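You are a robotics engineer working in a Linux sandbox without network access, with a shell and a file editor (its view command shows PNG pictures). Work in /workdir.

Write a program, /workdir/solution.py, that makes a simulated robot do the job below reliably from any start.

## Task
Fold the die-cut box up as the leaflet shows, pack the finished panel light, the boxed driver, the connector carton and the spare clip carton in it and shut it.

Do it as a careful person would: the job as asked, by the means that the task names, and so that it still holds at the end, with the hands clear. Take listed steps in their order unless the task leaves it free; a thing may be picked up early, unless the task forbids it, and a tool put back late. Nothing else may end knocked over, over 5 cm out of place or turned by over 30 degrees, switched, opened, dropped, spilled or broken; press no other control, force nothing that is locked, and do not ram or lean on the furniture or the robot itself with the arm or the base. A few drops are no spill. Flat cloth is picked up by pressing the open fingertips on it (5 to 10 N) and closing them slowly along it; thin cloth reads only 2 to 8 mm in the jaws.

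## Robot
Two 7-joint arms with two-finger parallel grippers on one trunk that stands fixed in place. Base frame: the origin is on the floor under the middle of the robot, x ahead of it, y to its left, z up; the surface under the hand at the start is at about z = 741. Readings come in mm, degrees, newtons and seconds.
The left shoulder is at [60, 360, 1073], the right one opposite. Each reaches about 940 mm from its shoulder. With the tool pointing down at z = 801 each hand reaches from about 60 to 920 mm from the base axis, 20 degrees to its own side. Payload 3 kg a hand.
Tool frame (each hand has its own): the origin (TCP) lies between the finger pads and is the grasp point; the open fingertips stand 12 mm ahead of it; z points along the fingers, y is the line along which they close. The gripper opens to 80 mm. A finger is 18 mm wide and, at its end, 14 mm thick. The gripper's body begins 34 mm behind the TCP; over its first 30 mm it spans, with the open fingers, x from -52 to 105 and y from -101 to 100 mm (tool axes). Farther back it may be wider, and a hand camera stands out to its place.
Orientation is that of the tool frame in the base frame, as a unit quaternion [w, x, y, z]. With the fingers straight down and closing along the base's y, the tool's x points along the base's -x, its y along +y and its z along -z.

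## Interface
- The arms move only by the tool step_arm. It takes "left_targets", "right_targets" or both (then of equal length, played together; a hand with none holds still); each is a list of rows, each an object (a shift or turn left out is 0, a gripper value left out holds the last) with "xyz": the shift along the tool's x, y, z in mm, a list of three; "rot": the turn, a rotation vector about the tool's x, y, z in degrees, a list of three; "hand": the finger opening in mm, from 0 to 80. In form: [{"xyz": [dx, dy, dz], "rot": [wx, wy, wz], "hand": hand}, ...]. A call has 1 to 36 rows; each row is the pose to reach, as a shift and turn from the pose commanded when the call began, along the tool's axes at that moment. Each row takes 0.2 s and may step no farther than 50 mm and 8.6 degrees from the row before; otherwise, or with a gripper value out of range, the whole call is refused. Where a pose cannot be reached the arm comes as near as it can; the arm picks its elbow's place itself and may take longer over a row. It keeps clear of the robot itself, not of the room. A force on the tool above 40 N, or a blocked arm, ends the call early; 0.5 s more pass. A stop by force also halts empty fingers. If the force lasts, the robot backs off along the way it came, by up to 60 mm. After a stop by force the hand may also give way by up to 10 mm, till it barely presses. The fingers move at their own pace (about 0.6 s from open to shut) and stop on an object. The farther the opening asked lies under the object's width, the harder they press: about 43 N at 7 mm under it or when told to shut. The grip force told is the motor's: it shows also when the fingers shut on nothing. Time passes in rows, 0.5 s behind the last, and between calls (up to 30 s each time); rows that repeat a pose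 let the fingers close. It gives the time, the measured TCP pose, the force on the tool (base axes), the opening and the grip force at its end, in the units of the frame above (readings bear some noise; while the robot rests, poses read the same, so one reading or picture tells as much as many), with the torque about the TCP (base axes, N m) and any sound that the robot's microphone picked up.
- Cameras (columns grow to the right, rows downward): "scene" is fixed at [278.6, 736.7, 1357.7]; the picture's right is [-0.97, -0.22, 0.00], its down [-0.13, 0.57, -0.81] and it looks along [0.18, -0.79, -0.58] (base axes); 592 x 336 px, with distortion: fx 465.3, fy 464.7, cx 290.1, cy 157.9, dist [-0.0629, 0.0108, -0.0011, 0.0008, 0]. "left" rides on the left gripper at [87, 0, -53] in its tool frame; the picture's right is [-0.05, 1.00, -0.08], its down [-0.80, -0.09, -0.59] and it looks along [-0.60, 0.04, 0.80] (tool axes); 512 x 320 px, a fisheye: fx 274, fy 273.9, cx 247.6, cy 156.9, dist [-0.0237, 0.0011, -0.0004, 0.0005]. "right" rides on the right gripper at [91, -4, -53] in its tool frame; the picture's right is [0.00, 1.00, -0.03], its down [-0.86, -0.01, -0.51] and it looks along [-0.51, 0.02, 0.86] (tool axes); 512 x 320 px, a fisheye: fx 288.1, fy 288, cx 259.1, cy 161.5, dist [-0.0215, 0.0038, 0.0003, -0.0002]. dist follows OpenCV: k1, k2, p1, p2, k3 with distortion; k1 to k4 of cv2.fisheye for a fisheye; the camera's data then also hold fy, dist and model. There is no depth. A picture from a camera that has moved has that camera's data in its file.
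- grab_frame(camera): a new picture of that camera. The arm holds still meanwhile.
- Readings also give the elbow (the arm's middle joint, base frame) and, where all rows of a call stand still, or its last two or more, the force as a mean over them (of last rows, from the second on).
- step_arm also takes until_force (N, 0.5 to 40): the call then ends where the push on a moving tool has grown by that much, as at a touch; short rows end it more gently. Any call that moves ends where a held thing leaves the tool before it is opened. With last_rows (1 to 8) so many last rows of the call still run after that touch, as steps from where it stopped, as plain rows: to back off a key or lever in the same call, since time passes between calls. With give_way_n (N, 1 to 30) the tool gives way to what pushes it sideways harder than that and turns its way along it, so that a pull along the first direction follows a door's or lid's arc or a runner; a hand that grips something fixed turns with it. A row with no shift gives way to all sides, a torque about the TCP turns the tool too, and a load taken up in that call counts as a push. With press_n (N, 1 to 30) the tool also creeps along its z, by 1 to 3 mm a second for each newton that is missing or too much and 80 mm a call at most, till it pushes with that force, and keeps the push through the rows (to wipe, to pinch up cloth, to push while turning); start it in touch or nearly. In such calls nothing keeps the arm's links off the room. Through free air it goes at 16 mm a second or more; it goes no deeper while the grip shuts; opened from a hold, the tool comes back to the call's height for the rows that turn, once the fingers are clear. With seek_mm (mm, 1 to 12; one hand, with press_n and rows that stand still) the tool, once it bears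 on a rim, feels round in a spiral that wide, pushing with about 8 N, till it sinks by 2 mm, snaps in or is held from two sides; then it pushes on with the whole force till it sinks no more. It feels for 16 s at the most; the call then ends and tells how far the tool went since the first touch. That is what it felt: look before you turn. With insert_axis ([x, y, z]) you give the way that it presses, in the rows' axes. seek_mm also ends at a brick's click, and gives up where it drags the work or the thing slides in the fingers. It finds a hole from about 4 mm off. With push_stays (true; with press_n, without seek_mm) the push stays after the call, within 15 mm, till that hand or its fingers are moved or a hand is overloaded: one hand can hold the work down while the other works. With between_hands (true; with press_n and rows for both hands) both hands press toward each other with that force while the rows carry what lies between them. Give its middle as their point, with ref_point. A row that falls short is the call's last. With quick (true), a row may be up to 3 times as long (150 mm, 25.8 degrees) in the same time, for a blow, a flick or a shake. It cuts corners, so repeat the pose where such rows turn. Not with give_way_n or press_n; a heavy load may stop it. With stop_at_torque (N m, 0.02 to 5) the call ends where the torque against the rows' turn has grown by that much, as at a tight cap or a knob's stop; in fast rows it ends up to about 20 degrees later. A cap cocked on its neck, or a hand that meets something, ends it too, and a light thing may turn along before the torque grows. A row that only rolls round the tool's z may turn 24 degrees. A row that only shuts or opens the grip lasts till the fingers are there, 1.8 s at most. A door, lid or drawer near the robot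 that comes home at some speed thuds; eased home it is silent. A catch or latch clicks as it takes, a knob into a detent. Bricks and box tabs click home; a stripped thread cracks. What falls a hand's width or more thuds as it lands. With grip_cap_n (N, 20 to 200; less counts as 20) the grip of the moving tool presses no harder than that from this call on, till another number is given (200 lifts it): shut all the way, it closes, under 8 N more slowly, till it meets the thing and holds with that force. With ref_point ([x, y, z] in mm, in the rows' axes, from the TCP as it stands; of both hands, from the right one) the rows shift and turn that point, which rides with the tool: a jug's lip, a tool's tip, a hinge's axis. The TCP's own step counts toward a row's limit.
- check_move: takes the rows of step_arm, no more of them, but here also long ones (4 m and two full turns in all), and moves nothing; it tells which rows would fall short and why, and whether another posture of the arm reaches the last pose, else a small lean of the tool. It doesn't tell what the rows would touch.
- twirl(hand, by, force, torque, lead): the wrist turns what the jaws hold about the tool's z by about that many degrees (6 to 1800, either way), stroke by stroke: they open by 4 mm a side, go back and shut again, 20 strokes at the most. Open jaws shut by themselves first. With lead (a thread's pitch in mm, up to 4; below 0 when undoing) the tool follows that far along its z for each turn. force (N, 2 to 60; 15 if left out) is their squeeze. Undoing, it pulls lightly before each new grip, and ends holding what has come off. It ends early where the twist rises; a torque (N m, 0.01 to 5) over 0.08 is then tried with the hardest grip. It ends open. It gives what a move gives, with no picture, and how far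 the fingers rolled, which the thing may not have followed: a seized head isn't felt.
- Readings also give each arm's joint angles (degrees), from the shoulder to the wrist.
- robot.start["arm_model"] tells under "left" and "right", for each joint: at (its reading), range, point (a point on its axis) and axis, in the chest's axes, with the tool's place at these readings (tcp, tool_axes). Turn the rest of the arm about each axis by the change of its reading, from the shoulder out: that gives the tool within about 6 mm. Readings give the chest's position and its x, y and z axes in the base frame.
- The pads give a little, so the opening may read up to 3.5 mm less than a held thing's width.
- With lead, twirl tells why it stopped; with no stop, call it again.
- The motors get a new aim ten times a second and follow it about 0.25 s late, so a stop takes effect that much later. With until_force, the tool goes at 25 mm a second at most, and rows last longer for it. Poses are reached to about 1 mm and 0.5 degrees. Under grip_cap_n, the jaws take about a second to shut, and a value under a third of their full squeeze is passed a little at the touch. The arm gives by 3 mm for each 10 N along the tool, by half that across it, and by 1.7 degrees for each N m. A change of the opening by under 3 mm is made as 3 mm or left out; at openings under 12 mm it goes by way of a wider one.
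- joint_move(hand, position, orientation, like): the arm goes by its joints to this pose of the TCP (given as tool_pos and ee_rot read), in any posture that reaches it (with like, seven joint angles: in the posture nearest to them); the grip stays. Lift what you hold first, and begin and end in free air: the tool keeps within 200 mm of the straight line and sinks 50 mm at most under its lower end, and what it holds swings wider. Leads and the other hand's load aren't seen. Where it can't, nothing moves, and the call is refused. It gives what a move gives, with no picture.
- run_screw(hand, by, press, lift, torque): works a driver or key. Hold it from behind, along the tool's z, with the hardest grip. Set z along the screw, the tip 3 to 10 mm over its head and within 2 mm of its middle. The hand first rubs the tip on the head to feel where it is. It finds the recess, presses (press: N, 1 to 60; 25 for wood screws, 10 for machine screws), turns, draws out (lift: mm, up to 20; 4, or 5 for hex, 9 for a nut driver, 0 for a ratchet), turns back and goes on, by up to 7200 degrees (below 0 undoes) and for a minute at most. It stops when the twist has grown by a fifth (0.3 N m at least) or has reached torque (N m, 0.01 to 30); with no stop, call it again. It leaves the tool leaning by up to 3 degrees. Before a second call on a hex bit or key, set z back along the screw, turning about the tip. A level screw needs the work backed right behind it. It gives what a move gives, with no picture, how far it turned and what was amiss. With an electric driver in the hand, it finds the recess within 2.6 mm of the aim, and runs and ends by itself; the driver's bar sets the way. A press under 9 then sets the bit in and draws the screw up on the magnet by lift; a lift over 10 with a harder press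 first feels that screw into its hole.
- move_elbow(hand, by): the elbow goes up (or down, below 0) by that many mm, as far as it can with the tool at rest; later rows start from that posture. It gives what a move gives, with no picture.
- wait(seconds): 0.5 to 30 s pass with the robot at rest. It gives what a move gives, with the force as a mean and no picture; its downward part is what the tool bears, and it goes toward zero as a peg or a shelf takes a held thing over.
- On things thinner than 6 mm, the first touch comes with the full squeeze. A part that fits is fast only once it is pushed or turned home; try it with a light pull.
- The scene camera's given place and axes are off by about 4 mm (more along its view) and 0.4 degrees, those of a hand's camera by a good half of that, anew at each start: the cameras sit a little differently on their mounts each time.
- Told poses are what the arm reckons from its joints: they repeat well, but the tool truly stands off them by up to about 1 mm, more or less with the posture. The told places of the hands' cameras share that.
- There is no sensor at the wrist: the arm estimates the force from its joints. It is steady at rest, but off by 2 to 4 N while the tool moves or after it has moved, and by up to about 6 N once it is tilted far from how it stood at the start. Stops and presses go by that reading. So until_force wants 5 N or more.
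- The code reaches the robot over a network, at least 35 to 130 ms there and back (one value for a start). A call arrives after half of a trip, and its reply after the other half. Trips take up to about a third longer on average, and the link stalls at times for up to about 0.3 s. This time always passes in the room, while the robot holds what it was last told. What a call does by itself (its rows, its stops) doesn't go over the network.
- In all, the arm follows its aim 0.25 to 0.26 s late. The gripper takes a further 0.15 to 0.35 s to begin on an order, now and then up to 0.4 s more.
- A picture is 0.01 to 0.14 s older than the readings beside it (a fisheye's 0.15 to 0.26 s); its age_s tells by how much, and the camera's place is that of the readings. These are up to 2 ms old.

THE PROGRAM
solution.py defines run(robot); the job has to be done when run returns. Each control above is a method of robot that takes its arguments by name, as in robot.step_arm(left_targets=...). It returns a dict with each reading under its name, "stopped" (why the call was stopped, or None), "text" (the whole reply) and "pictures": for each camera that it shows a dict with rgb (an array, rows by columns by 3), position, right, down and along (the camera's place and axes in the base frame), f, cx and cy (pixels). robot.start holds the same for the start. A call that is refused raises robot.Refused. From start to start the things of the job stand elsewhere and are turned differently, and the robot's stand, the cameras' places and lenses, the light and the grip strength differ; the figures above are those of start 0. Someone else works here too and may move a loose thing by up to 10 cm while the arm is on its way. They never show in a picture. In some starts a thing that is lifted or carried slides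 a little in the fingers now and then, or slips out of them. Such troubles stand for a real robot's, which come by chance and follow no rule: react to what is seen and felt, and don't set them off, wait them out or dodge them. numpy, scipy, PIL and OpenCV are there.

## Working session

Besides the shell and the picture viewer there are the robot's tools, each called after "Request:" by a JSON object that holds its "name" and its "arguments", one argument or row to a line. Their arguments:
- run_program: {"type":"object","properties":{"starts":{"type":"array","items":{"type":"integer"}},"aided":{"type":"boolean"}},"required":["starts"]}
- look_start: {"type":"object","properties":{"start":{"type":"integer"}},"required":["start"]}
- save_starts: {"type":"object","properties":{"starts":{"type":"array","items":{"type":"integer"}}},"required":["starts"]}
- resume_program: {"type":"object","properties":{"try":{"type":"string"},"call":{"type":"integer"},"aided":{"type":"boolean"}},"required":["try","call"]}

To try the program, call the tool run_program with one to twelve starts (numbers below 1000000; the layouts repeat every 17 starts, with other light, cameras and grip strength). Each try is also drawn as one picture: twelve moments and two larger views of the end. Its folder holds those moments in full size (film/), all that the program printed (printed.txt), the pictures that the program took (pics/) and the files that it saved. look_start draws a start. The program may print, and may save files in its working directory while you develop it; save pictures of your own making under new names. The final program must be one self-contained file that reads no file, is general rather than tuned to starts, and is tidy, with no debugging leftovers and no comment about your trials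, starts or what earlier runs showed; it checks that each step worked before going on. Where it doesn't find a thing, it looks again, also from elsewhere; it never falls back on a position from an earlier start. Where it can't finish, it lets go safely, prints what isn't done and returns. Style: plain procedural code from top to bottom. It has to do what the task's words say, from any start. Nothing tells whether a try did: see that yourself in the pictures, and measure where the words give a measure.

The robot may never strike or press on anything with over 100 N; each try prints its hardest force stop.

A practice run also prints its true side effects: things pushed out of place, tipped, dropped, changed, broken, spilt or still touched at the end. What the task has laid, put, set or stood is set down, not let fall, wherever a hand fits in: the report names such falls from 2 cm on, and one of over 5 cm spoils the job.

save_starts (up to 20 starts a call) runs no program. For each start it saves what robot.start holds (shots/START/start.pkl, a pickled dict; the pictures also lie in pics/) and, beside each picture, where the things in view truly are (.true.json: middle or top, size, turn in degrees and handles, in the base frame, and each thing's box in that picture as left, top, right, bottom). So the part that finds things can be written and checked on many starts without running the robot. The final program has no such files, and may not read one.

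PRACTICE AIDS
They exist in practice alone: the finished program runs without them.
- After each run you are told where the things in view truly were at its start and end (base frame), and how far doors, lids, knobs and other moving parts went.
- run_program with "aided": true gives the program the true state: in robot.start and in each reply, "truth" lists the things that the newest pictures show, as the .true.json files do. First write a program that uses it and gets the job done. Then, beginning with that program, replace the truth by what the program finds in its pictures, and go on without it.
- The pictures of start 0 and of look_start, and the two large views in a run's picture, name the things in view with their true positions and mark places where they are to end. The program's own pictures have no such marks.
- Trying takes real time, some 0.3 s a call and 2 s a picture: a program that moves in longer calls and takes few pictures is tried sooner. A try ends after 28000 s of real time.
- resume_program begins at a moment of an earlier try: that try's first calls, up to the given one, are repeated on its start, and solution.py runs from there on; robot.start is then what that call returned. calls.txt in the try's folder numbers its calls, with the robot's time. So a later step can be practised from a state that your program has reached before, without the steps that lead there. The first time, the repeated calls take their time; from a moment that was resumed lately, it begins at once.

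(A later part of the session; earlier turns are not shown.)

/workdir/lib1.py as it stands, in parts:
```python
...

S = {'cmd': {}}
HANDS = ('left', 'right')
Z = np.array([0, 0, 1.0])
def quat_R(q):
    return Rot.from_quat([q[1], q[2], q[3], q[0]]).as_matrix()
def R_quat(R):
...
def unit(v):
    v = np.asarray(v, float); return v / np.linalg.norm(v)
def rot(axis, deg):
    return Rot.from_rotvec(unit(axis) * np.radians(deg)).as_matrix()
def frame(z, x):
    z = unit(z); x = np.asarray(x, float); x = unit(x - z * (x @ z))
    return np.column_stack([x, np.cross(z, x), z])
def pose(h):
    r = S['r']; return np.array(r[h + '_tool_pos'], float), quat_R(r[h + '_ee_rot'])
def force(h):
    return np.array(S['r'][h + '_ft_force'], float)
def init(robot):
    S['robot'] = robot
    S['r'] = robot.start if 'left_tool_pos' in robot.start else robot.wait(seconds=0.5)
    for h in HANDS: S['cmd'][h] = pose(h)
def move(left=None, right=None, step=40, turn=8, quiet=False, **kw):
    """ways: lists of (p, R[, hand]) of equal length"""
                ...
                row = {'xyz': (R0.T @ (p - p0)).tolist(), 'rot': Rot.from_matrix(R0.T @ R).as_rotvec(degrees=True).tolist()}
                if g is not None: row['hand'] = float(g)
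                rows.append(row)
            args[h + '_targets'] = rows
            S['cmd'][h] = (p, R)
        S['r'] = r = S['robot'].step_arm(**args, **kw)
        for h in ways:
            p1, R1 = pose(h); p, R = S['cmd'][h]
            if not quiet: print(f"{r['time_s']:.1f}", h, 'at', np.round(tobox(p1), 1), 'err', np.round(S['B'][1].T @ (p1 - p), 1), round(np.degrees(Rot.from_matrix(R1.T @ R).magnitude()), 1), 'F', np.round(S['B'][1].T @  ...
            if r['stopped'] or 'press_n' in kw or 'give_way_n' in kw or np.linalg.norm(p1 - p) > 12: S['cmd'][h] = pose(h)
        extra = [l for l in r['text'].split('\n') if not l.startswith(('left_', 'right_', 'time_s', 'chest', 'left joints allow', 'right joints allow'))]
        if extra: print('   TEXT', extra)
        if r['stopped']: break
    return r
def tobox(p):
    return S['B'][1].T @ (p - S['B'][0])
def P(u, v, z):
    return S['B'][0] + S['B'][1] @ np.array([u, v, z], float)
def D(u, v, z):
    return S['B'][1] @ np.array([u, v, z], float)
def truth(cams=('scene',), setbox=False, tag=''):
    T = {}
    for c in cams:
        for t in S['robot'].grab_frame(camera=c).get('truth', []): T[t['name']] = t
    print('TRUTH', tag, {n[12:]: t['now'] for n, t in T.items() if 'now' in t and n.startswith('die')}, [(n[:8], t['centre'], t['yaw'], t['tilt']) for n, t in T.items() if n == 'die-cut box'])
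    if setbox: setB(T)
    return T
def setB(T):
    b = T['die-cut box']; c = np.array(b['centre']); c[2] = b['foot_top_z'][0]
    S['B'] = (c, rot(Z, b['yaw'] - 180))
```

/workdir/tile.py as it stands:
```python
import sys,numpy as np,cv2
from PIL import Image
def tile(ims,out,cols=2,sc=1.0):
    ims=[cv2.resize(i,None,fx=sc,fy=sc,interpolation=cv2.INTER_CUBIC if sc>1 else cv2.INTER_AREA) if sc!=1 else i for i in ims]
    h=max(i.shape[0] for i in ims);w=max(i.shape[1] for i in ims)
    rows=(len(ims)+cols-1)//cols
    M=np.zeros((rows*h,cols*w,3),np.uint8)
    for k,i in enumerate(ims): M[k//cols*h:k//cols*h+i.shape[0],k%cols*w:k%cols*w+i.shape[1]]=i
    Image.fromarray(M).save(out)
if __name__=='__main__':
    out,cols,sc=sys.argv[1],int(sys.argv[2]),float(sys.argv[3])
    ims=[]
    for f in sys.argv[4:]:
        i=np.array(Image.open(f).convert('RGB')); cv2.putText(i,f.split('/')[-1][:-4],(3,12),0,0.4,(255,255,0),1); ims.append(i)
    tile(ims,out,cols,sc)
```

Request:
{"name": "run_program", "arguments": {
  "starts": [0],
  "aided": true
}}

```text
start 0: the program ran to its end; ended at 35 s after 32 calls; force stops 0; side effects: pz box is still touched; picture: runs/003_start0/film.png
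truly, at the start (base frame, mm): die-cut box middle [552.0, 45.0, 743.0], turned 166.0 degrees; finished panel light middle [522.0, 340.0, 830.0], turned -4.0 degrees; die-cut box inside top [551.0, 43.0, 744.0], turned 166.0 degrees; boxed driver middle [542.0, -375.0, 752.0], turned 158.0 degrees; connector carton middle [326.0, -329.0, 751.0], turned 51.0 degrees; spare clip carton middle [408.0, -363.0, 751.0], turned -94.0 degrees; spring clip middle [594.0, 330.0, 829.0], turned to -0.0 degrees (shut 0.0, open 140.0); die-cut box front wall middle [581.0, 166.0, 743.0], turned to -0.0 degrees (shut 90.0, open 0.0); die-cut box wall top middle [588.0, 195.0, 743.0], turned to -0.0 degrees (shut 90.0, open 0.0); die-cut box lid flap middle [468.0, -303.0, 743.0], turned to 0.0 degrees (shut 90.0, open 0.0); die-cut box left front ear middle [723.0, 131.0, 743.0], turned to 0.0 degrees (shut 90.0, open 0.0); die-cut box inner wall middle [595.0, 223.0, 743.0], turned to -0.0 degrees (shut 90.0, open 0.0); die-cut box lid middle [495.0, -192.0, 743.0], turned to 0.0 degrees (shut 90.0, open 0.0); die-cut box left side middle [694.0, 11.0, 743.0], turned to 0.0 degrees (shut 90.0, open 0.0); die-cut box right lid wing middle [362.0, -163.0, 743.0], turned to 0.0 degrees (shut 90.0, open 0.0); spring clip middle [449.0, 339.0, 829.0], turned to -0.0 degrees (shut 0.0, open 140.0)
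truly, at the end (base frame, mm): die-cut box middle [554.0, 44.0, 743.0], turned 166.0 degrees; finished panel light middle [522.0, 340.0, 830.0], turned -4.0 degrees; die-cut box inside top [553.0, 43.0, 744.0], turned 166.0 degrees; connector carton middle [326.0, -329.0, 751.0], turned 51.0 degrees; spare clip carton middle [408.0, -363.0, 751.0], turned -94.0 degrees; die-cut box front wall middle [583.0, 165.0, 743.0], turned to 0.0 degrees (shut 90.0, open 0.0); die-cut box wall top middle [590.0, 194.0, 743.0], turned to -0.0 degrees (shut 90.0, open 0.0); die-cut box inner wall middle [597.0, 223.0, 743.0], turned to -0.0 degrees (shut 90.0, open 0.0); die-cut box right side middle [412.0, 79.0, 743.0], turned to 0.0 degrees (shut 90.0, open 0.0); die-cut box right back ear middle [383.0, -41.0, 743.0], turned to 0.0 degrees (shut 90.0, open 0.0); die-cut box left front ear middle [725.0, 130.0, 743.0], turned to 0.0 degrees (shut 90.0, open 0.0); die-cut box left side middle [696.0, 10.0, 743.0], turned to 0.0 degrees (shut 90.0, open 0.0); die-cut box back wall middle [525.0, -76.0, 743.0], turned to -0.0 degrees (shut 90.0, open 0.0); die-cut box right front ear middle [441.0, 199.0, 743.0], turned to 0.0 degrees (shut 90.0, open 0.0); die-cut box right lid wing middle [364.0, -163.0, 743.0], turned to 0.0 degrees (shut 90.0, open 0.0); spring clip middle [594.0, 330.0, 829.0], turned to -0.0 degrees (shut 0.0, open 140.0)
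truly, parts that move: spring clip turns from 0 (shut) to 140 (open) degrees: -0 at the start, -0 to -0 on the way, -0 at the end; die-cut box front wall turns from 90 (shut) to 0 (open) degrees: -0 at the start, -0 to -0 on the way, 0 at the end; die-cut box wall top turns from 90 (shut) to 0 (open) degrees: -0 at the start, -0 to -0 on the way, -0 at the end; die-cut box lid flap turns from 90 (shut) to 0 (open) degrees: 0 at the start, 0 to 0 on the way, 0 at the end; die-cut box left front ear turns from 90 (shut) to 0 (open) degrees: 0 at the start, 0 to 0 on the way, 0 at the end; die-cut box inner wall turns from 90 (shut) to 0 (open) degrees: -0 at the start, -0 to -0 on the way, -0 at the end; die-cut box lid turns from 90 (shut) to 0 (open) degrees: 0 at the start, 0 to 0 on the way, -0 at the end; die-cut box left side turns from 90 (shut) to 0 (open) degrees: 0 at the start, 0 to 0 on the way, 0 at the end
e': 0.0, 'back wall': -0.0, 'right front ear': 0.0, 'right lid wing': 0.0, 'lid': 0.0} [('die-cut ', [552.0, 45.0, 743.0], 166.0, 0)]
16.7 right at [-123.5  -60.4   17.4] err [-0.1 -0.   0.3] 0.0 F [-2.1 -0.5 -0.4] w 80.1 q [32, 31, 12, 131, -29, 19, -7] 
17.9 right at [-123.4  -60.4   17.3] err [-0.  -0.1  0.2] 0.0 F [-2.2 -0.5  0.2] w 80.1 q [32, 31, 12, 131, -29, 19, -7] 
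TRUTH  {'front wall': 0.0, 'right side': -0.0, 'right back ear': 0.0, 'wall top': -0.0, 'inner wall': -0.0, 'left front ear': 0.0, 'back wall': 0.0, 'left side': 0.0, 'right front ear': 0.0, 'right lid wing': 0.0, 'lid': -0.0, 'left back ear': 0.0} [('die-cut ', [554.0, 44.0, 743.0], 166.0, 0)]
19.5 right at [-120.2  -60.7   34.6] err [-0.1 -0.4 -0.6] 0.2 F [-1.5 -0.6 -1.4] w 80.1 q [30, 29, 13, 132, -28, 20, -9] 
TRUTH  {'front wall': 0.0, 'right side': 0.0, 'right back ear': 0.0, 'wall top': -0.0, 'inner wall': -0.0, 'left front ear': 0.0, 'back wall': -0.0, 'left side': 0.0, 'right front ear': 0.0, 'right lid wing': 0.0, 'lid': 0.0} [('die-cut ', [554.0, 44.0, 743.0], 166.0, 0)]
21.2 right at [-107.7  -60.4   54.5] err [ 0.1 -0.  -0.1] 0.2 F [-1.5 -0.5 -0.6] w 80.1 q [28, 26, 15, 131, -25, 23, -12] 
TRUTH  {'front wall': 0.0, 'wall top': -0.0, 'right side': 0.0, 'right back ear': 0.0, 'inner wall': -0.0, 'left front ear': 0.0, 'back wall': -0.0, 'left side': 0.0, 'right front ear': 0.0, 'right lid wing': 0.0, 'lid': 0.0} [('die-cut ', [554.0, 44.0, 743.0], 166.0, 0)]
22.9 right at [-88.3 -60.4  66.9] err [ 0.2 -0.1 -0. ] 0.2 F [-2.3 -0.7 -1.9] w 80.1 q [26, 26, 16, 130, -24, 25, -15] 
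TRUTH  {'front wall': 0.0, 'wall top': -0.0, 'right side': 0.0, 'inner wall': -0.0, 'right back ear': 0.0, 'back wall': -0.0, 'left front ear': 0.0, 'left side': 0.0, 'right front ear': 0.0, 'right lid wing': 0.0, 'lid': -0.0} [('die-cut ', [554.0, 44.0, 743.0], 166.0, 0)]
23.9 right at [-98.5 -60.5 106.6] err [ 0.  -0.2 -0.3] 0.2 F [-0.7 -1.  -1.1] w 80.1 q [24, 20, 19, 132, -20, 29, -17] 
TRUTH  {'front wall': 0.0, 'wall top': -0.0, 'inner wall': -0.0, 'right side': 0.0, 'right back ear': 0.0, 'left front ear': 0.0, 'left side': 0.0, 'back wall': 0.0, 'right front ear': 0.0, 'right lid wing': 0.0} [('die-cut ', [554.0, 44.0, 743.0], 166.0, 0)]
TRUTH  {'front wall': 0.0, 'wall top': -0.0, 'inner wall': -0.0, 'right side': 0.0, 'right back ear': 0.0, 'left front ear': 0.0, 'left side': 0.0, 'back wall': -0.0, 'right front ear': 0.0, 'right lid wing': 0.0} [('die-cut ', [554.0, 44.0, 743.0], 166.0, 0)]
```

```bash
cd /workdir; grep -v TRUTH runs/003_start0/printed.txt | cut -c1-260 | head -24; ls runs/003_start0/pics/*.png | tr '\n' ' '; python3 tile.py v/a.png 2 1.3 $(ls runs/003_start0/pics/*.png | sed -n '4,7p')
```

```text
[-0.97027085  0.23419553 -0.06104854] [ 0.05934431 -0.01432401 -0.9981348 ] [ 0.97208399 -0.23463316  0.        ]
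3.3 left at [19.6 79.5 99.8] err [-0.4 -0.5 -0.2] 0.2 F [0.1 1.4 0.7] w 0.0 q [6, 27, 18, 120, -15, 35, -69] 
3.3 right at [-143.4  -59.8  114. ] err [-0.6  0.2 -0.4] 0.1 F [-1.5 -1.8 -1.1] w 80.1 q [27, 16, 20, 136, -18, 28, -14] 
4.6 left at [20.  79.6 25.2] err [-0.  -0.4  0.2] 0.3 F [-0.8  0.1  0.2] w 0.0 q [9, 37, 15, 117, -19, 28, -66] 
4.6 right at [-142.7  -60.4   24.2] err [ 0.1 -0.4 -0.2] 0.3 F [-2.7 -0.8 -1.1] w 80.1 q [33, 29, 12, 133, -29, 19, -5] 
5.9 left at [19.8 79.1 15.5] err [-0.2 -0.9 10.5] 0.3 F [-0.9  1.9  0.2] w 0.0 q [9, 38, 14, 117, -20, 27, -65] stopped in row 1 (left hand): the force on the tool changed by as much as was asked; the commanded pose now lies on the row's line, as far along as 
   TEXT ["stopped in row 1 (left hand): the force on the tool changed by as much as was asked; the commanded pose now lies on the row's line, as far along as the tool got"]
7.0 left at [20.  79.2 15.6] err [0.2 0.1 0.1] 0.0 F [-0.7  1.8  0. ] w 0.0 q [9, 38, 14, 117, -20, 27, -65] 
8.2 left at [19.9 79.3 15.4] err [0.1 0.2 2.9] 0.2 F [-2.3  0.5  6.2] w 0.0 q [9, 38, 14, 117, -20, 27, -65] 
9.5 right at [-143.3  -60.3   15.1] err [-0.5 -0.3  8.7] 0.1 F [-2.5 -0.3  0. ] w 80.1 q [34, 31, 11, 132, -30, 18, -4] stopped in row 1 (right hand): the force on the tool changed by as much as was asked; the commanded pose now lies on the row's line, as far 
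   TEXT ["stopped in row 1 (right hand): the force on the tool changed by as much as was asked; the commanded pose now lies on the row's line, as far along as the tool got"]
10.6 right at [-143.4  -60.2   15.2] err [-0.   0.1  0.1] 0.2 F [-2.9 -0.1 -0.5] w 80.1 q [34, 31, 11, 132, -30, 18, -4] 
11.8 right at [-143.3  -60.3   15.2] err [ 0.   0.  -0.4] 0.2 F [-3.  -0.1 -0.5] w 80.1 q [34, 31, 11, 132, -30, 18, -4] 
12.9 right at [-143.2  -60.8   16. ] err [ 0.1 -0.5 -0.1] 0.2 F [-2.9  0.2 -1.3] w 80.1 q [34, 31, 11, 133, -30, 18, -4] 
14.1 right at [-143.2  -60.8   16. ] err [ 0.1 -0.5 -0.6] 0.2 F [-2.8  0.2 -1.2] w 80.1 q [34, 31, 11, 133, -30, 18, -4] 
15.3 right at [-143.4  -60.5   17. ] err [-0.1 -0.2 -0.1] 0.2 F [-1.9  0.1 -1.3] w 80.1 q [34, 30, 11, 133, -30, 18, -4] 
16.7 right at [-123.5  -60.4   17.4] err [-0.1 -0.   0.3] 0.0 F [-2.1 -0.5 -0.4] w 80.1 q [32, 31, 12, 131, -29, 19, -7] 
17.9 right at [-123.4  -60.4   17.3] err [-0.  -0.1  0.2] 0.0 F [-2.2 -0.5  0.2] w 80.1 q [32, 31, 12, 131, -29, 19, -7] 
19.5 right at [-120.2  -60.7   34.6] err [-0.1 -0.4 -0.6] 0.2 F [-1.5 -0.6 -1.4] w 80.1 q [30, 29, 13, 132, -28, 20, -9] 
21.2 right at [-107.7  -60.4   54.5] err [ 0.1 -0.  -0.1] 0.2 F [-1.5 -0.5 -0.6] w 80.1 q [28, 26, 15, 131, -25, 23, -12] 
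22.9 right at [-88.3 -60.4  66.9] err [ 0.2 -0.1 -0. ] 0.2 F [-2.3 -0.7 -1.9] w 80.1 q [26, 26, 16, 130, -24, 25, -15] 
23.9 right at [-98.5 -60.5 106.6] err [ 0.  -0.2 -0.3] 0.2 F [-0.7 -1.  -1.1] w 80.1 q [24, 20, 19, 132, -20, 29, -17] 
runs/003_start0/pics/000_left.png runs/003_start0/pics/000_right.png runs/003_start0/pics/000_scene.png runs/003_start0/pics/014_scene.png runs/003_start0/pics/015_right.png runs/003_start0/pics/018_scene.png runs/003_start0/pics/019_right.png runs/003_start0/pics/021_scene.png runs/003_start0/pics/022_right.png runs/003_start0/pics/024_scene.png runs/003_start0/pics/025_right.png runs/003_start0/pics/027_scene.png runs/003_start0/pics/028_right.png runs/003_start0/pics/030_scene.png runs/003_start0/pics/031_right.png runs/003_start0/pics/034_scene.png runs/003_start0/pics/035_right.png 
```

View /workdir/v/a.png

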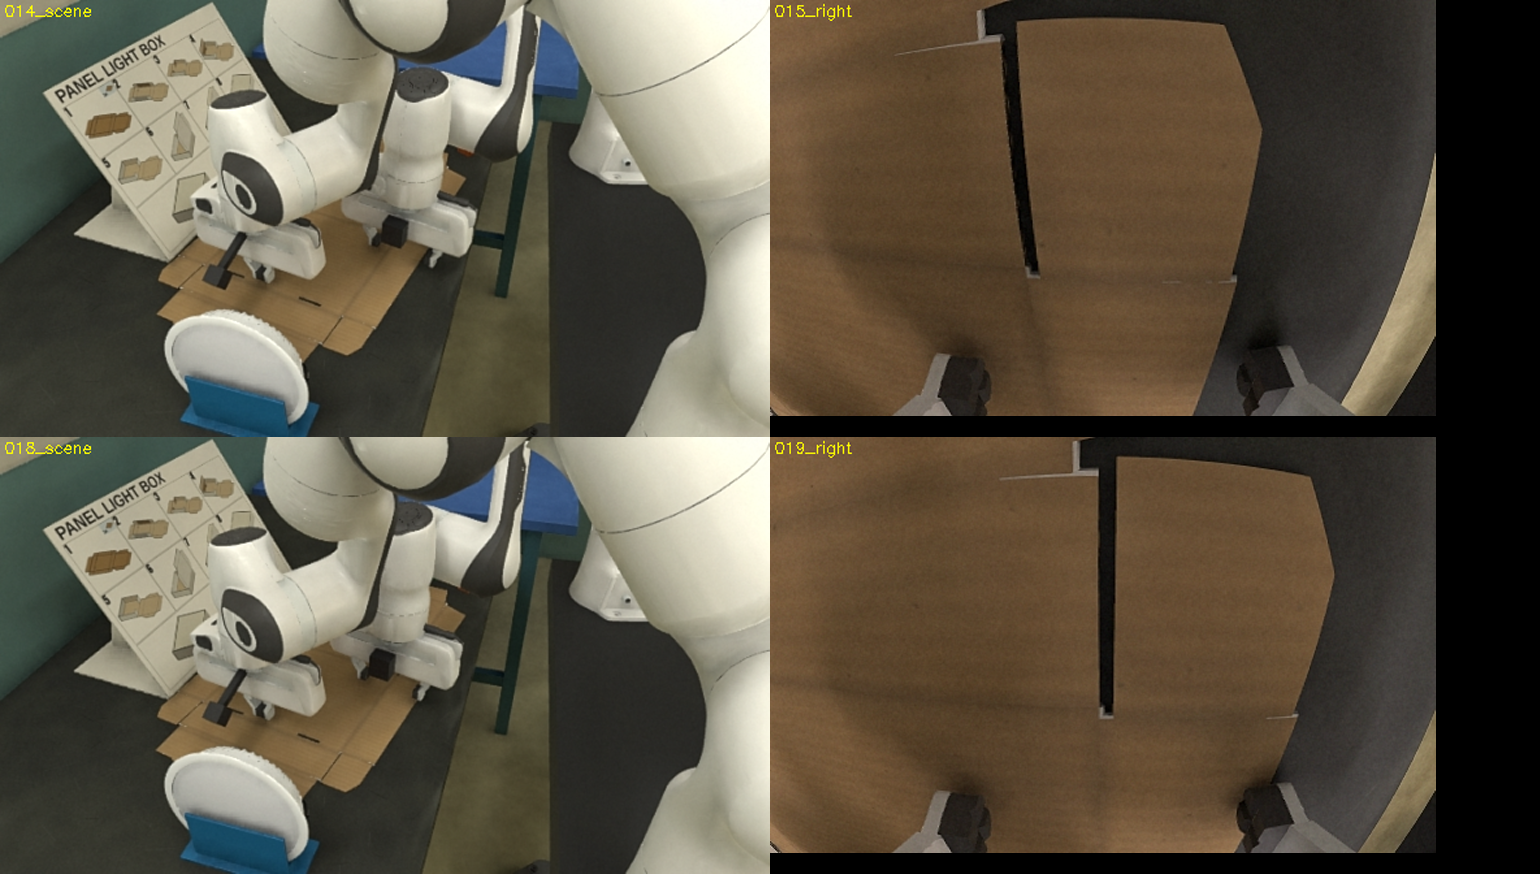

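```bash
cd /workdir; python3 - <<'E'
s=open('lib1.py').read()
s=s.replace("S = {'cmd': {}}\n","S = {'cmd': {}}\ndef print(*a):\n    with open('log.txt', 'a') as f: f.write(' '.join(map(str, a)) + '\\n')\n")
s=s.replace("r['stopped'] or '')","(r['stopped'] or '')[:70])").replace("'right joints allow'))]","'right joints allow', 'stopped in'))]")
s=s.replace("{n[12:]: t['now'] for n, t in T.items() if 'now' in t and n.startswith('die')}","{n[12:]: int(t['now']) for n, t in T.items() if 'now' in t and n.startswith('die') and abs(t['now'])>0.5}")
open('lib1.py','w').write(s)
E
cat > m.py <<'E'

def run(robot):
    init(robot)
    setB({t['name']: t for t in robot.start['truth']})
    S['B'] = (S['B'][0], rot(Z, -13.57))
    RL = frame(-Z, D(0, 1, 0))
    RR = rot(D(0, 1, 0), -3.5) @ frame(-Z, D(0, -1, 0))
    def tip(p, R):   # leading bottom edge of the outer finger at p
        s = np.sign(R[:, 1] @ D(1, 0, 0))
        return p + R[:, 1] * s * 40 - R[:, 2] * 12
    move(left=[(P(0, 70, 100), RL, 80)], right=[(tip(P(-178, -50, 100), RR), RR, 80)])
    move(left=[(P(0, 70, 25), RL, 80)], right=[(tip(P(-178, -50, 10), RR), RR, 80)])
    move(left=[(P(0, 70, 5), RL, 80)], until_force=6)
    p, R = S['cmd']['left']
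    move(left=[(p - 7 * Z, R)] * 3)
    move(right=[(tip(P(-178, -50, -8), RR), RR, 80)], until_force=5)
    p, R = S['cmd']['right']
    move(right=[(p - 0.7 * Z, R)] * 3)
    for du in (3, 4.5, 6, 7, 8):
        move(right=[(p - 0.7 * Z + D(du, 0, 0), R)] * 2)
        if force('right') @ D(1, 0, 0) < -8: break
    p, R = S['cmd']['right']
    truth(('right',))
    for a0, a1 in ((0, 8), (8, 20), (20, 45), (45, 70)):
        move(right=[(p + D(53 * (1 - np.cos(np.radians(a))), 0, 53 * np.sin(np.radians(a))), R) for a in np.linspace(a0, a1, 6)[1:]])
        truth(('right',))
    p, R = S['cmd']['right']
    move(right=[(p + D(-10, 0, 40), R)])
    truth(('right',))
    S['r'] = robot.wait(seconds=10)
    truth(('right',))
E
cat lib1.py m.py > solution.py
```

```text
(no output)
```

Request:
{"name": "run_program", "arguments": {
  "starts": [0],
  "aided": true
}}

```text
start 0: the program ran to its end; ended at 33 s after 24 calls; force stops 0; side effects: pz box is still touched; picture: runs/004_start0/film.png
truly, at the start (base frame, mm): die-cut box middle [552.0, 45.0, 743.0], turned 166.0 degrees; finished panel light middle [522.0, 340.0, 830.0], turned -4.0 degrees; die-cut box inside top [551.0, 43.0, 744.0], turned 166.0 degrees; boxed driver middle [542.0, -375.0, 752.0], turned 158.0 degrees; connector carton middle [326.0, -329.0, 751.0], turned 51.0 degrees; spare clip carton middle [408.0, -363.0, 751.0], turned -94.0 degrees; spring clip middle [594.0, 330.0, 829.0], turned to -0.0 degrees (shut 0.0, open 140.0); die-cut box front wall middle [581.0, 166.0, 743.0], turned to -0.0 degrees (shut 90.0, open 0.0); die-cut box wall top middle [588.0, 195.0, 743.0], turned to -0.0 degrees (shut 90.0, open 0.0); die-cut box lid flap middle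 [468.0, -303.0, 743.0], turned to 0.0 degrees (shut 90.0, open 0.0); die-cut box left front ear middle [723.0, 131.0, 743.0], turned to 0.0 degrees (shut 90.0, open 0.0); die-cut box inner wall middle [595.0, 223.0, 743.0], turned to -0.0 degrees (shut 90.0, open 0.0); die-cut box lid middle [495.0, -192.0, 743.0], turned to 0.0 degrees (shut 90.0, open 0.0); die-cut box left side middle [694.0, 11.0, 743.0], turned to 0.0 degrees (shut 90.0, open 0.0); die-cut box right lid wing middle [362.0, -163.0, 743.0], turned to 0.0 degrees (shut 90.0, open 0.0); spring clip middle [449.0, 339.0, 829.0], turned to -0.0 degrees (shut 0.0, open 140.0)
truly, at the end (base frame, mm): die-cut box middle [554.0, 44.0, 743.0], turned 166.0 degrees; finished panel light middle [522.0, 340.0, 830.0], turned -4.0 degrees; die-cut box inside top [554.0, 42.0, 744.0], turned 166.0 degrees; connector carton middle [326.0, -329.0, 751.0], turned 51.0 degrees; spare clip carton middle [408.0, -363.0, 751.0], turned -94.0 degrees; die-cut box front wall middle [584.0, 165.0, 743.0], turned to 0.0 degrees (shut 90.0, open 0.0); die-cut box wall top middle [591.0, 194.0, 743.0], turned to -0.0 degrees (shut 90.0, open 0.0); die-cut box inner wall middle [598.0, 222.0, 743.0], turned to -0.0 degrees (shut 90.0, open 0.0); die-cut box right side middle [412.0, 78.0, 743.0], turned to 0.0 degrees (shut 90.0, open 0.0); die-cut box right back ear middle [383.0, -42.0, 743.0], turned to 0.0 degrees (shut 90.0, open 0.0); die-cut box right front ear middle [442.0, 198.0, 743.0], turned to 0.0 degrees (shut 90.0, open 0.0); die-cut box left front ear middle [725.0, 130.0, 743.0], turned to 0.0 degrees (shut 90.0, open 0.0); die-cut box left side middle [696.0, 9.0, 743.0], turned to 0.0 degrees (shut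 90.0, open 0.0); die-cut box back wall middle [525.0, -77.0, 743.0], turned to -0.0 degrees (shut 90.0, open 0.0); die-cut box right lid wing middle [364.0, -164.0, 743.0], turned to 0.0 degrees (shut 90.0, open 0.0); spring clip middle [594.0, 330.0, 829.0], turned to -0.0 degrees (shut 0.0, open 140.0)
truly, parts that move: spring clip turns from 0 (shut) to 140 (open) degrees: -0 at the start, -0 to -0 on the way, -0 at the end; die-cut box front wall turns from 90 (shut) to 0 (open) degrees: -0 at the start, -0 to -0 on the way, 0 at the end; die-cut box wall top turns from 90 (shut) to 0 (open) degrees: -0 at the start, -0 to -0 on the way, -0 at the end; die-cut box lid flap turns from 90 (shut) to 0 (open) degrees: 0 at the start, 0 to 0 on the way, 0 at the end; die-cut box left front ear turns from 90 (shut) to 0 (open) degrees: 0 at the start, 0 to 0 on the way, 0 at the end; die-cut box inner wall turns from 90 (shut) to 0 (open) degrees: -0 at the start, -0 to -0 on the way, -0 at the end; die-cut box lid turns from 90 (shut) to 0 (open) degrees: 0 at the start, 0 to 0 on the way, 0 at the end; die-cut box left side turns from 90 (shut) to 0 (open) degrees: 0 at the start, 0 to 0 on the way, 0 at the end
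```

```bash
cd /workdir; cat $(ls -d runs/* | tail -1)/log.txt
```

```text
3.6 left at [  0.2  69.5 100.2] err [ 0.2 -0.5  0.2] 0.4 F [0.  0.7 0.8] w 80.1 q [-6, 28, 31, 123, -25, 35, -60] 
3.6 right at [-138.9  -49.3  114. ] err [-0.1  0.7 -0.4] 0.2 F [ 0.6  0.2 -1.5] w 80.1 q [28, 17, 20, 134, -19, 29, -13] 
4.8 left at [-0.4 69.7 24.8] err [-0.4 -0.3 -0.2] 0.3 F [-0.6  1.6  0.2] w 80.1 q [0, 38, 24, 120, -32, 28, -56] 
4.8 right at [-139.4  -50.4   24.1] err [-0.6 -0.4 -0.3] 0.2 F [-3.1  0.3 -0.9] w 80.1 q [33, 30, 12, 131, -29, 20, -5] 
6.1 left at [-0.3 69.2 15.7] err [-0.3 -0.8 10.7] 0.2 F [-0.7 -0.2  0.2] w 80.1 q [0, 39, 23, 120, -33, 28, -55] stopped in row 1 (left hand): the force on the tool changed by as much
7.3 left at [-0.1 69.2 15.4] err [0.2 0.  6.7] 0.0 F [-7.8  2.  16.9] w 80.1 q [0, 39, 23, 120, -33, 28, -55] 
8.6 right at [-138.8  -50.2   14.9] err [ 0.  -0.2  8.5] 0.1 F [-0.6  1.2  1.1] w 80.1 q [34, 32, 12, 130, -29, 19, -5] stopped in row 1 (right hand): the force on the tool changed by as muc
9.8 right at [-138.8  -50.2   14.9] err [0.  0.  0.7] 0.2 F [0.3 1.1 2.5] w 80.1 q [34, 32, 12, 130, -29, 19, -5] 
10.7 right at [-137.1  -49.7   14.7] err [-1.3  0.4  0.5] 0.3 F [-2.9 -0.1  2.3] w 80.1 q [33, 32, 12, 130, -29, 19, -6] 
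11.7 right at [-135.7  -50.4   14.7] err [-1.3 -0.3  0.5] 0.3 F [-2.6  1.   3.1] w 80.1 q [33, 32, 12, 130, -29, 19, -6] 
12.6 right at [-134.5  -50.3   14.6] err [-1.7 -0.1  0.4] 0.4 F [-3.4  0.4  3.1] w 80.1 q [33, 32, 12, 130, -29, 19, -6] 
13.6 right at [-133.8  -50.1   14.6] err [-2.   0.1  0.4] 0.4 F [-3.9  0.1  2.6] w 80.1 q [33, 32, 12, 130, -29, 19, -6] 
14.5 right at [-131.7  -50.6   14.5] err [-0.9 -0.4  0.3] 0.3 F [-3.2  0.7  3.1] w 80.1 q [32, 32, 12, 130, -29, 19, -6] 
TRUTH  {} [('die-cut ', [553.0, 44.0, 743.0], 166.0, 0)]
16.2 right at [-130.7  -50.    21.1] err [-0.4  0.2 -0.5] 0.1 F [ 0.2  0.5 -0.5] w 80.1 q [32, 31, 12, 130, -29, 20, -6] 
TRUTH  {} [('die-cut ', [554.0, 44.0, 743.0], 166.0, 0)]
17.8 right at [-127.8  -50.2   32.6] err [-0.2 -0.   0.3] 0.1 F [ 1.1 -0.7 -1. ] w 80.1 q [31, 30, 13, 130, -28, 21, -7] 
TRUTH  {} [('die-cut ', [554.0, 44.0, 743.0], 166.0, 0)]
19.5 right at [-115.7  -50.7   51.2] err [-0.5 -0.5 -0.5] 0.1 F [-2.3 -0.8 -0.4] w 80.1 q [29, 28, 15, 130, -26, 23, -10] 
TRUTH  {} [('die-cut ', [554.0, 44.0, 743.0], 166.0, 0)]
21.1 right at [-96.1 -50.9  64. ] err [-0.2 -0.7 -0. ] 0.2 F [-1.9  0.1 -0.3] w 80.1 q [27, 27, 16, 129, -24, 25, -14] 
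TRUTH  {} [('die-cut ', [554.0, 44.0, 743.0], 166.0, 0)]
22.1 right at [-106.2  -50.1  103.8] err [-0.3  0.1 -0.2] 0.1 F [-1.5  0.2 -2.3] w 80.1 q [25, 21, 20, 131, -20, 29, -16] 
TRUTH  {} [('die-cut ', [554.0, 44.0, 743.0], 166.0, 0)]
TRUTH  {} [('die-cut ', [554.0, 44.0, 743.0], 166.0, 0)]
```

```bash
cd /workdir; cat >> lib1.py <<'E'
def cam_mount(h):
    if ('mount', h) not in S:
        p, R = pose(h); c = S['robot'].grab_frame(camera=h)['pictures'][h]
        u, _, vt = np.linalg.svd(R.T @ np.column_stack([c['right'], c['down'], c['along']]))
        S['mount', h] = R.T @ (c['position'] - p), u @ vt
    return S['mount', h]
def view(h, eye, at, down):
    cp, cR = cam_mount(h)
    z = unit(np.array(at, float) - eye); y = np.array(down, float); y = unit(y - z * (y @ z))
    R = np.column_stack([np.cross(y, z), y, z]) @ cR.T
    return np.array(eye) - R @ cp, R
def st(h):
    p, R = pose(h); print('    ', h, np.round(tobox(p), 1), 'F', np.round(S['B'][1].T @ force(h), 1))
E
cat > m.py <<'E'

def run(robot):
    init(robot)
    setB({t['name']: t for t in robot.start['truth']})
    S['B'] = (S['B'][0], rot(Z, -13.57))
    R = frame([0, 1, -0.0], [0, 0, -1]); p = np.array([500, -20, 950.])
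    move(right=[(p, R, 30)], left=[(np.array([500, 200, 1100.]), frame(-Z, [0, -1, 0]))])
    pics = []
    for eye in ([500, -12, 1055], [500, 60, 1030]):
        move(left=[view('left', np.array(eye, float), p + [0, 10, 0], [0, 1, 0])])
        pics.append((robot.grab_frame(camera='left')['pictures']['left'], pose('right')))
    pickle.dump(pics, open('pics.pkl', 'wb'))
    move(left=[(np.array([550, 200, 1050.]), frame(-Z, [-1, 0, 0]))], right=[(np.array([450, -150, 950.]), frame(-Z, [-1, -1, 0]))])
    RL = frame(-Z, D(0, 1, 0))
    RR = rot(D(0, 1, 0), -3.5) @ frame(-Z, D(0, -1, 0))
    def tip(p, R):   # leading bottom edge of the outer finger at p
        s = np.sign(R[:, 1] @ D(1, 0, 0))
        return p + R[:, 1] * s * 40 - R[:, 2] * 12
    move(left=[(P(0, 70, 100), RL, 80)], right=[(tip(P(-178, -50, 100), RR), RR, 80)])
    move(left=[(P(0, 70, 25), RL, 80)], right=[(tip(P(-178, -50, 10), RR), RR, 80)])
    move(left=[(P(0, 70, 5), RL, 80)], until_force=6)
    p, R = S['cmd']['left']
    move(left=[(p - 10 * Z + D(-2, 0, 0), R)] * 3)
    move(right=[(tip(P(-178, -50, -8), RR), RR, 80)], until_force=5)
    p, R = S['cmd']['right']
    move(right=[(p - 0.5 * Z, R)] * 3)
    for du in (4, 6, 8, 10, 12, 14, 16):
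        move(right=[(p - 0.5 * Z + D(du, 0, 0), R)] * 2); st('left')
        if force('right') @ D(1, 0, 0) < -12: break
    p, R = S['cmd']['right']
    truth(('right',))
    for a0, a1 in ((0, 3), (3, 6), (6, 10), (10, 20), (20, 45), (45, 70)):
        move(right=[(p + D(53 * (1 - np.cos(np.radians(a))), 0, 53 * np.sin(np.radians(a))), R) for a in np.linspace(a0, a1, 4)[1:]])
        truth(('right',))
    p, R = S['cmd']['right']
    move(right=[(p + D(-10, 0, 40), R)])
    truth(('right',))
    S['r'] = robot.wait(seconds=10)
    truth(('right',))
E
cat lib1.py m.py > solution.py
```

```text
(no output)
```

Request:
{"name": "run_program", "arguments": {
  "starts": [0],
  "aided": true
}}

```text
start 0: the program ran to its end; ended at 46 s after 37 calls; force stops 0; side effects: pz box is still touched; picture: runs/005_start0/film.png
truly, at the start (base frame, mm): die-cut box middle [552.0, 45.0, 743.0], turned 166.0 degrees; finished panel light middle [522.0, 340.0, 830.0], turned -4.0 degrees; die-cut box inside top [551.0, 43.0, 744.0], turned 166.0 degrees; boxed driver middle [542.0, -375.0, 752.0], turned 158.0 degrees; connector carton middle [326.0, -329.0, 751.0], turned 51.0 degrees; spare clip carton middle [408.0, -363.0, 751.0], turned -94.0 degrees; spring clip middle [594.0, 330.0, 829.0], turned to -0.0 degrees (shut 0.0, open 140.0); die-cut box front wall middle [581.0, 166.0, 743.0], turned to -0.0 degrees (shut 90.0, open 0.0); die-cut box wall top middle [588.0, 195.0, 743.0], turned to -0.0 degrees (shut 90.0, open 0.0); die-cut box lid flap middle [468.0, -303.0, 743.0], turned to 0.0 degrees (shut 90.0, open 0.0); die-cut box left front ear middle [723.0, 131.0, 743.0], turned to 0.0 degrees (shut 90.0, open 0.0); die-cut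 box inner wall middle [595.0, 223.0, 743.0], turned to -0.0 degrees (shut 90.0, open 0.0); die-cut box lid middle [495.0, -192.0, 743.0], turned to 0.0 degrees (shut 90.0, open 0.0); die-cut box left side middle [694.0, 11.0, 743.0], turned to 0.0 degrees (shut 90.0, open 0.0); die-cut box right lid wing middle [362.0, -163.0, 743.0], turned to 0.0 degrees (shut 90.0, open 0.0); spring clip middle [449.0, 339.0, 829.0], turned to -0.0 degrees (shut 0.0, open 140.0)
truly, at the end (base frame, mm): die-cut box middle [562.0, 44.0, 743.0], turned 167.0 degrees; finished panel light middle [522.0, 340.0, 830.0], turned -4.0 degrees; die-cut box inside top [562.0, 42.0, 744.0], turned 167.0 degrees; connector carton middle [326.0, -329.0, 751.0], turned 51.0 degrees; spare clip carton middle [408.0, -363.0, 751.0], turned -94.0 degrees; die-cut box front wall middle [590.0, 165.0, 743.0], turned to 0.0 degrees (shut 90.0, open 0.0); die-cut box wall top middle [597.0, 194.0, 743.0], turned to 0.0 degrees (shut 90.0, open 0.0); die-cut box right side middle [420.0, 77.0, 743.0], turned to 0.6 degrees (shut 90.0, open 0.0); die-cut box right back ear middle [392.0, -43.0, 743.0], turned to 0.0 degrees (shut 90.0, open 0.0); die-cut box inner wall middle [603.0, 223.0, 743.0], turned to -0.0 degrees (shut 90.0, open 0.0); die-cut box right front ear middle [448.0, 197.0, 743.0], turned to 0.0 degrees (shut 90.0, open 0.0); die-cut box left front ear middle [732.0, 132.0, 743.0], turned to 0.0 degrees (shut 90.0, open 0.0); die-cut box left side middle [704.0, 11.0, 743.0], turned to 0.0 degrees (shut 90.0, open 0.0); die-cut box back wall middle [534.0, -77.0, 743.0], turned to -0.0 degrees (shut 90.0, open 0.0); die-cut box right lid wing middle [374.0, -166.0, 743.0], turned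 to 0.0 degrees (shut 90.0, open 0.0); die-cut box left back ear middle [676.0, -109.0, 743.0], turned to 0.0 degrees (shut 90.0, open 0.0)
truly, parts that move: spring clip turns from 0 (shut) to 140 (open) degrees: -0 at the start, -0 to -0 on the way, -0 at the end; die-cut box front wall turns from 90 (shut) to 0 (open) degrees: -0 at the start, -0 to -0 on the way, 0 at the end; die-cut box wall top turns from 90 (shut) to 0 (open) degrees: -0 at the start, -0 to -0 on the way, 0 at the end; die-cut box lid flap turns from 90 (shut) to 0 (open) degrees: 0 at the start, 0 to 0 on the way, 0 at the end; die-cut box left front ear turns from 90 (shut) to 0 (open) degrees: 0 at the start, 0 to 0 on the way, 0 at the end; die-cut box inner wall turns from 90 (shut) to 0 (open) degrees: -0 at the start, -0 to -0 on the way, -0 at the end; die-cut box lid turns from 90 (shut) to 0 (open) degrees: 0 at the start, 0 to 0 on the way, 0 at the end; die-cut box left side turns from 90 (shut) to 0 (open) degrees: 0 at the start, 0 to 0 on the way, 0 at the end
```

```bash
cd /workdir; d=$(ls -d runs/* | tail -1); cat $d/log.txt | sed 's/ w 80.1 q.*\]//'; python3 tile.py v/a.png 2 1.8 $(ls $d/pics/*_left.png | tail -2)
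```

```text
3.8 left at [-86.7 138.5 359.2] err [0.2 0.  0.2] 0.4 F [-0.7  2.3  0.4] 
3.8 right at [-34.6 -74.6 208.7] err [ 0.7  0.8 -0.3] 0.2 F [-1.7 -2.3 -2.3] w 29.4 q [134, -47, -113, 134, 85, 46, -159] 
5.6 left at [-47.3 -29.7 221.6] err [-0.4 -0.3  0.6] 0.2 F [ 0.2  0.6 -0.6] 
7.4 left at [-46.5 -30.8 194.1] err [ 0.3 -0.5  0.4] 0.1 F [1.6 2.2 1.1] 
11.0 left at [-38.  149.7 309.4] err [ 0.3 -0.5  0.4] 0.3 F [-1.4  1.4  0.6] 
11.0 right at [ -53.1 -213.9  208.7] err [ 0.3 -0.4 -0.3] 0.3 F [-0.3 -1.1 -2.2] w 29.4 q [60, -8, -33, 146, -7, 41, -12] 
14.9 left at [ 0.6 70.8 99.6] err [ 0.6  0.8 -0.4] 0.3 F [0.5 1.8 1. ] 
14.9 right at [-139.6  -50.4  113.6] err [-0.8 -0.4 -0.8] 0.0 F [ 0.6 -1.  -1.1] 
16.0 left at [ 0.  69.4 25.7] err [ 0.  -0.6  0.7] 0.3 F [-1.2  1.4  0. ] 
16.0 right at [-138.7  -49.8   24.2] err [ 0.1  0.2 -0.2] 0.1 F [ 0.3 -0.4 -0.8] 
17.4 left at [ 0.3 69.7 15.6] err [ 0.3 -0.3 10.6] 0.4 F [0.4 1.8 2.7] stopped in row 1 (left hand): the force on the tool changed by as much
18.5 left at [ 0.3 69.7 15.3] err [2.  0.  9.7] 0.3 F [-1.7  3.4 23.7] w 79.8 q [3, 38, 21, 120, -29, 27, -58] 
19.9 right at [-138.5  -49.9   15. ] err [0.3 0.1 8.6] 0.2 F [ 0.9 -0.2  0.8] stopped in row 1 (right hand): the force on the tool changed by as muc
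21.0 right at [-138.5  -49.9   14.9] err [0.  0.  0.4] 0.0 F [0.9 0.  2.4] w 79.8 q [63, 32, -12, 131, 12, 16, -35] 
22.0 right at [-135.9  -50.2   14.6] err [-1.5 -0.3  0.1] 0.3 F [-2.5  0.3  2.9] 
     left [ 0.3 69.6 15.5] F [0.2 1.3 2.4]
22.9 right at [-132.4  -50.4   14.8] err [ 0.1 -0.5  0.3] 0.1 F [-0.3 -0.2  1. ] 
     left [ 0.3 69.7 15.5] F [0.3 1.4 2.5]
23.9 right at [-131.2  -50.1   14.7] err [-0.7 -0.2  0.2] 0.2 F [-3.   0.7  3.2] 
     left [ 0.3 69.7 15.5] F [0.3 1.2 2.7]
24.9 right at [-129.1  -50.1   14.9] err [-0.6 -0.2  0.4] 0.0 F [-0.2  0.1  1.7] 
     left [ 0.3 69.7 15.5] F [0.6 1.1 2.2]
25.8 right at [-127.7  -50.    14.8] err [-1.3 -0.1  0.3] 0.2 F [-2.7 -0.1  2.8] 
     left [ 0.3 69.7 15.5] F [0.7 1.3 2.2]
26.8 right at [-125.7  -50.    14.7] err [-1.2 -0.1  0.2] 0.2 F [-3.3 -1.1  3.4] 
     left [ 0.3 69.7 15.5] F [0.4 1.1 2.3]
27.7 right at [-123.4  -50.    15. ] err [-1.  -0.1  0.5] 0.0 F [-1.6 -0.4  1.3] 
     left [ 0.3 69.7 15.5] F [0.9 1.3 2. ]
TRUTH  {} [('die-cut ', [561.0, 44.0, 743.0], 167.0, 0)]
28.9 right at [-122.7  -49.6   17.5] err [-0.3  0.3  0.2] 0.2 F [ 0.1 -0.6  0.9] 
TRUTH  {'right side': 0} [('die-cut ', [562.0, 44.0, 743.0], 167.0, 0)]
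30.1 right at [-122.8  -49.5   19.7] err [-0.6  0.4 -0.3] 0.2 F [-0.  -0.7  1.2] 
TRUTH  {'right side': 0} [('die-cut ', [562.0, 44.0, 743.0], 167.0, 0)]
31.4 right at [-122.1  -50.    23.2] err [-0.4 -0.2 -0.5] 0.2 F [-0.4  0.3  0.2] 
TRUTH  {'right side': 0} [('die-cut ', [562.0, 44.0, 743.0], 167.0, 0)]
32.6 right at [-119.5  -50.3   32.3] err [-0.3 -0.5 -0.3] 0.2 F [-0.9  0.7 -0.7] 
TRUTH  {'right side': 0} [('die-cut ', [562.0, 44.0, 743.0], 167.0, 0)]
33.6 right at [-116.1  -50.2   40.2] err [ -9.1  -0.4 -11.8] 0.2 F [-1.6  0.5 -0.8] 
   TEXT ['right hand out of reach, approached as far as the arm can: row 2 (row 2: the arm would meet the other arm; short by 7.0 mm and 0.0 degrees)']
TRUTH  {'right side': 0} [('die-cut ', [562.0, 44.0, 743.0], 167.0, 0)]
34.4 right at [-116.1  -50.1   40.2] err [-28.5  -0.3 -24.1] 0.2 F [-1.6  0.5 -0.9] 
   TEXT ['right hand out of reach, approached as far as the arm can: row 1 (row 1: the arm would meet the other arm; short by 22.0 mm and 0.0 degrees)']
TRUTH  {'right side': 0} [('die-cut ', [562.0, 44.0, 743.0], 167.0, 0)]
35.4 right at [-125.9  -50.2   80.1] err [ 0.1 -0.  -0.1] 0.0 F [-0.5 -1.8 -1.7] 
TRUTH  {'right side': 0} [('die-cut ', [562.0, 44.0, 743.0], 167.0, 0)]
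TRUTH  {'right side': 0} [('die-cut ', [562.0, 44.0, 743.0], 167.0, 0)]
```

View /workdir/v/a.png

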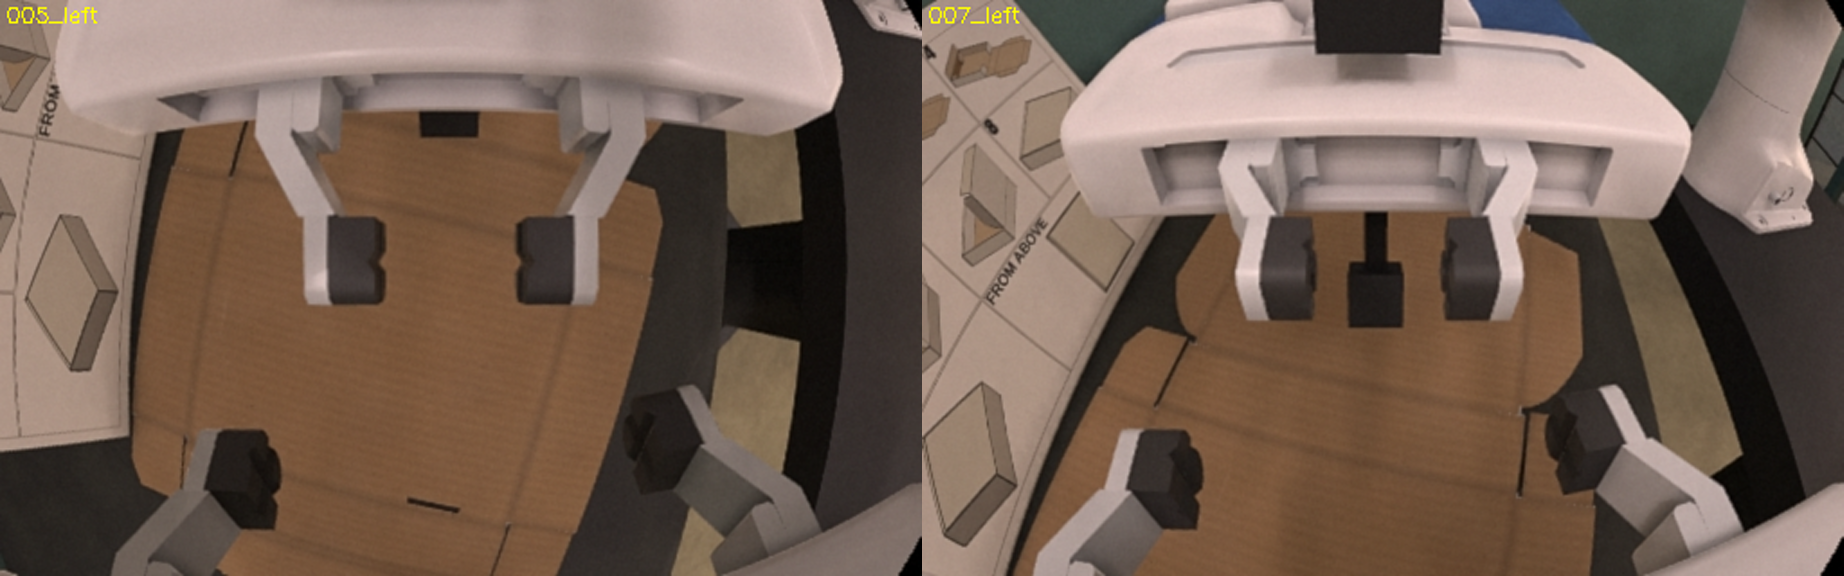

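```bash
cd /workdir
cat > m.py <<'E'

def run(robot):
    init(robot)
    setB({t['name']: t for t in robot.start['truth']})
    S['B'] = (S['B'][0], rot(Z, -13.57))
    RL = frame(-Z, D(0, 1, 0))
    RR = rot(D(0, 1, 0), -3.5) @ frame(-Z, D(0, -1, 0))
    def tip(p, R):   # leading bottom edge of the outer finger at p
        s = np.sign(R[:, 1] @ D(1, 0, 0))
        return p + R[:, 1] * s * 40 - R[:, 2] * 12
    move(left=[(P(0, 80, 100), RL, 80)], right=[(tip(P(-178, -50, 100), RR), RR, 80)])
    move(left=[(P(0, 80, 20), RL, 80)], right=[(tip(P(-178, -50, 10), RR), RR, 80)])
    move(left=[S['cmd']['left']] * 8, press_n=25, push_stays=True)
    move(right=[(tip(P(-178, -50, -8), RR), RR, 80)], until_force=5); st('left')
    p, R = S['cmd']['right']
    move(right=[(p - 0.5 * Z, R)] * 3)
    for du in (4, 6, 8, 10, 12, 14, 16):
        move(right=[(p - 0.5 * Z + D(du, 0, 0), R)] * 2); st('left')
        if force('right') @ D(1, 0, 0) < -8: break
    p, R = S['cmd']['right']
    truth(('right',))
    for a0, a1 in ((0, 3), (3, 6), (6, 10), (10, 20), (20, 45), (45, 70)):
        move(right=[(p + D(53 * (1 - np.cos(np.radians(a))), 0, 53 * np.sin(np.radians(a))), R) for a in np.linspace(a0, a1, 4)[1:]])
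        truth(('right',))
    p, R = S['cmd']['right']
    move(right=[(p + D(-10, 0, 40), R)])
    truth(('right',))
    S['r'] = robot.wait(seconds=10)
    truth(('right',))
E
cat lib1.py m.py > solution.py
```

```text
(no output)
```

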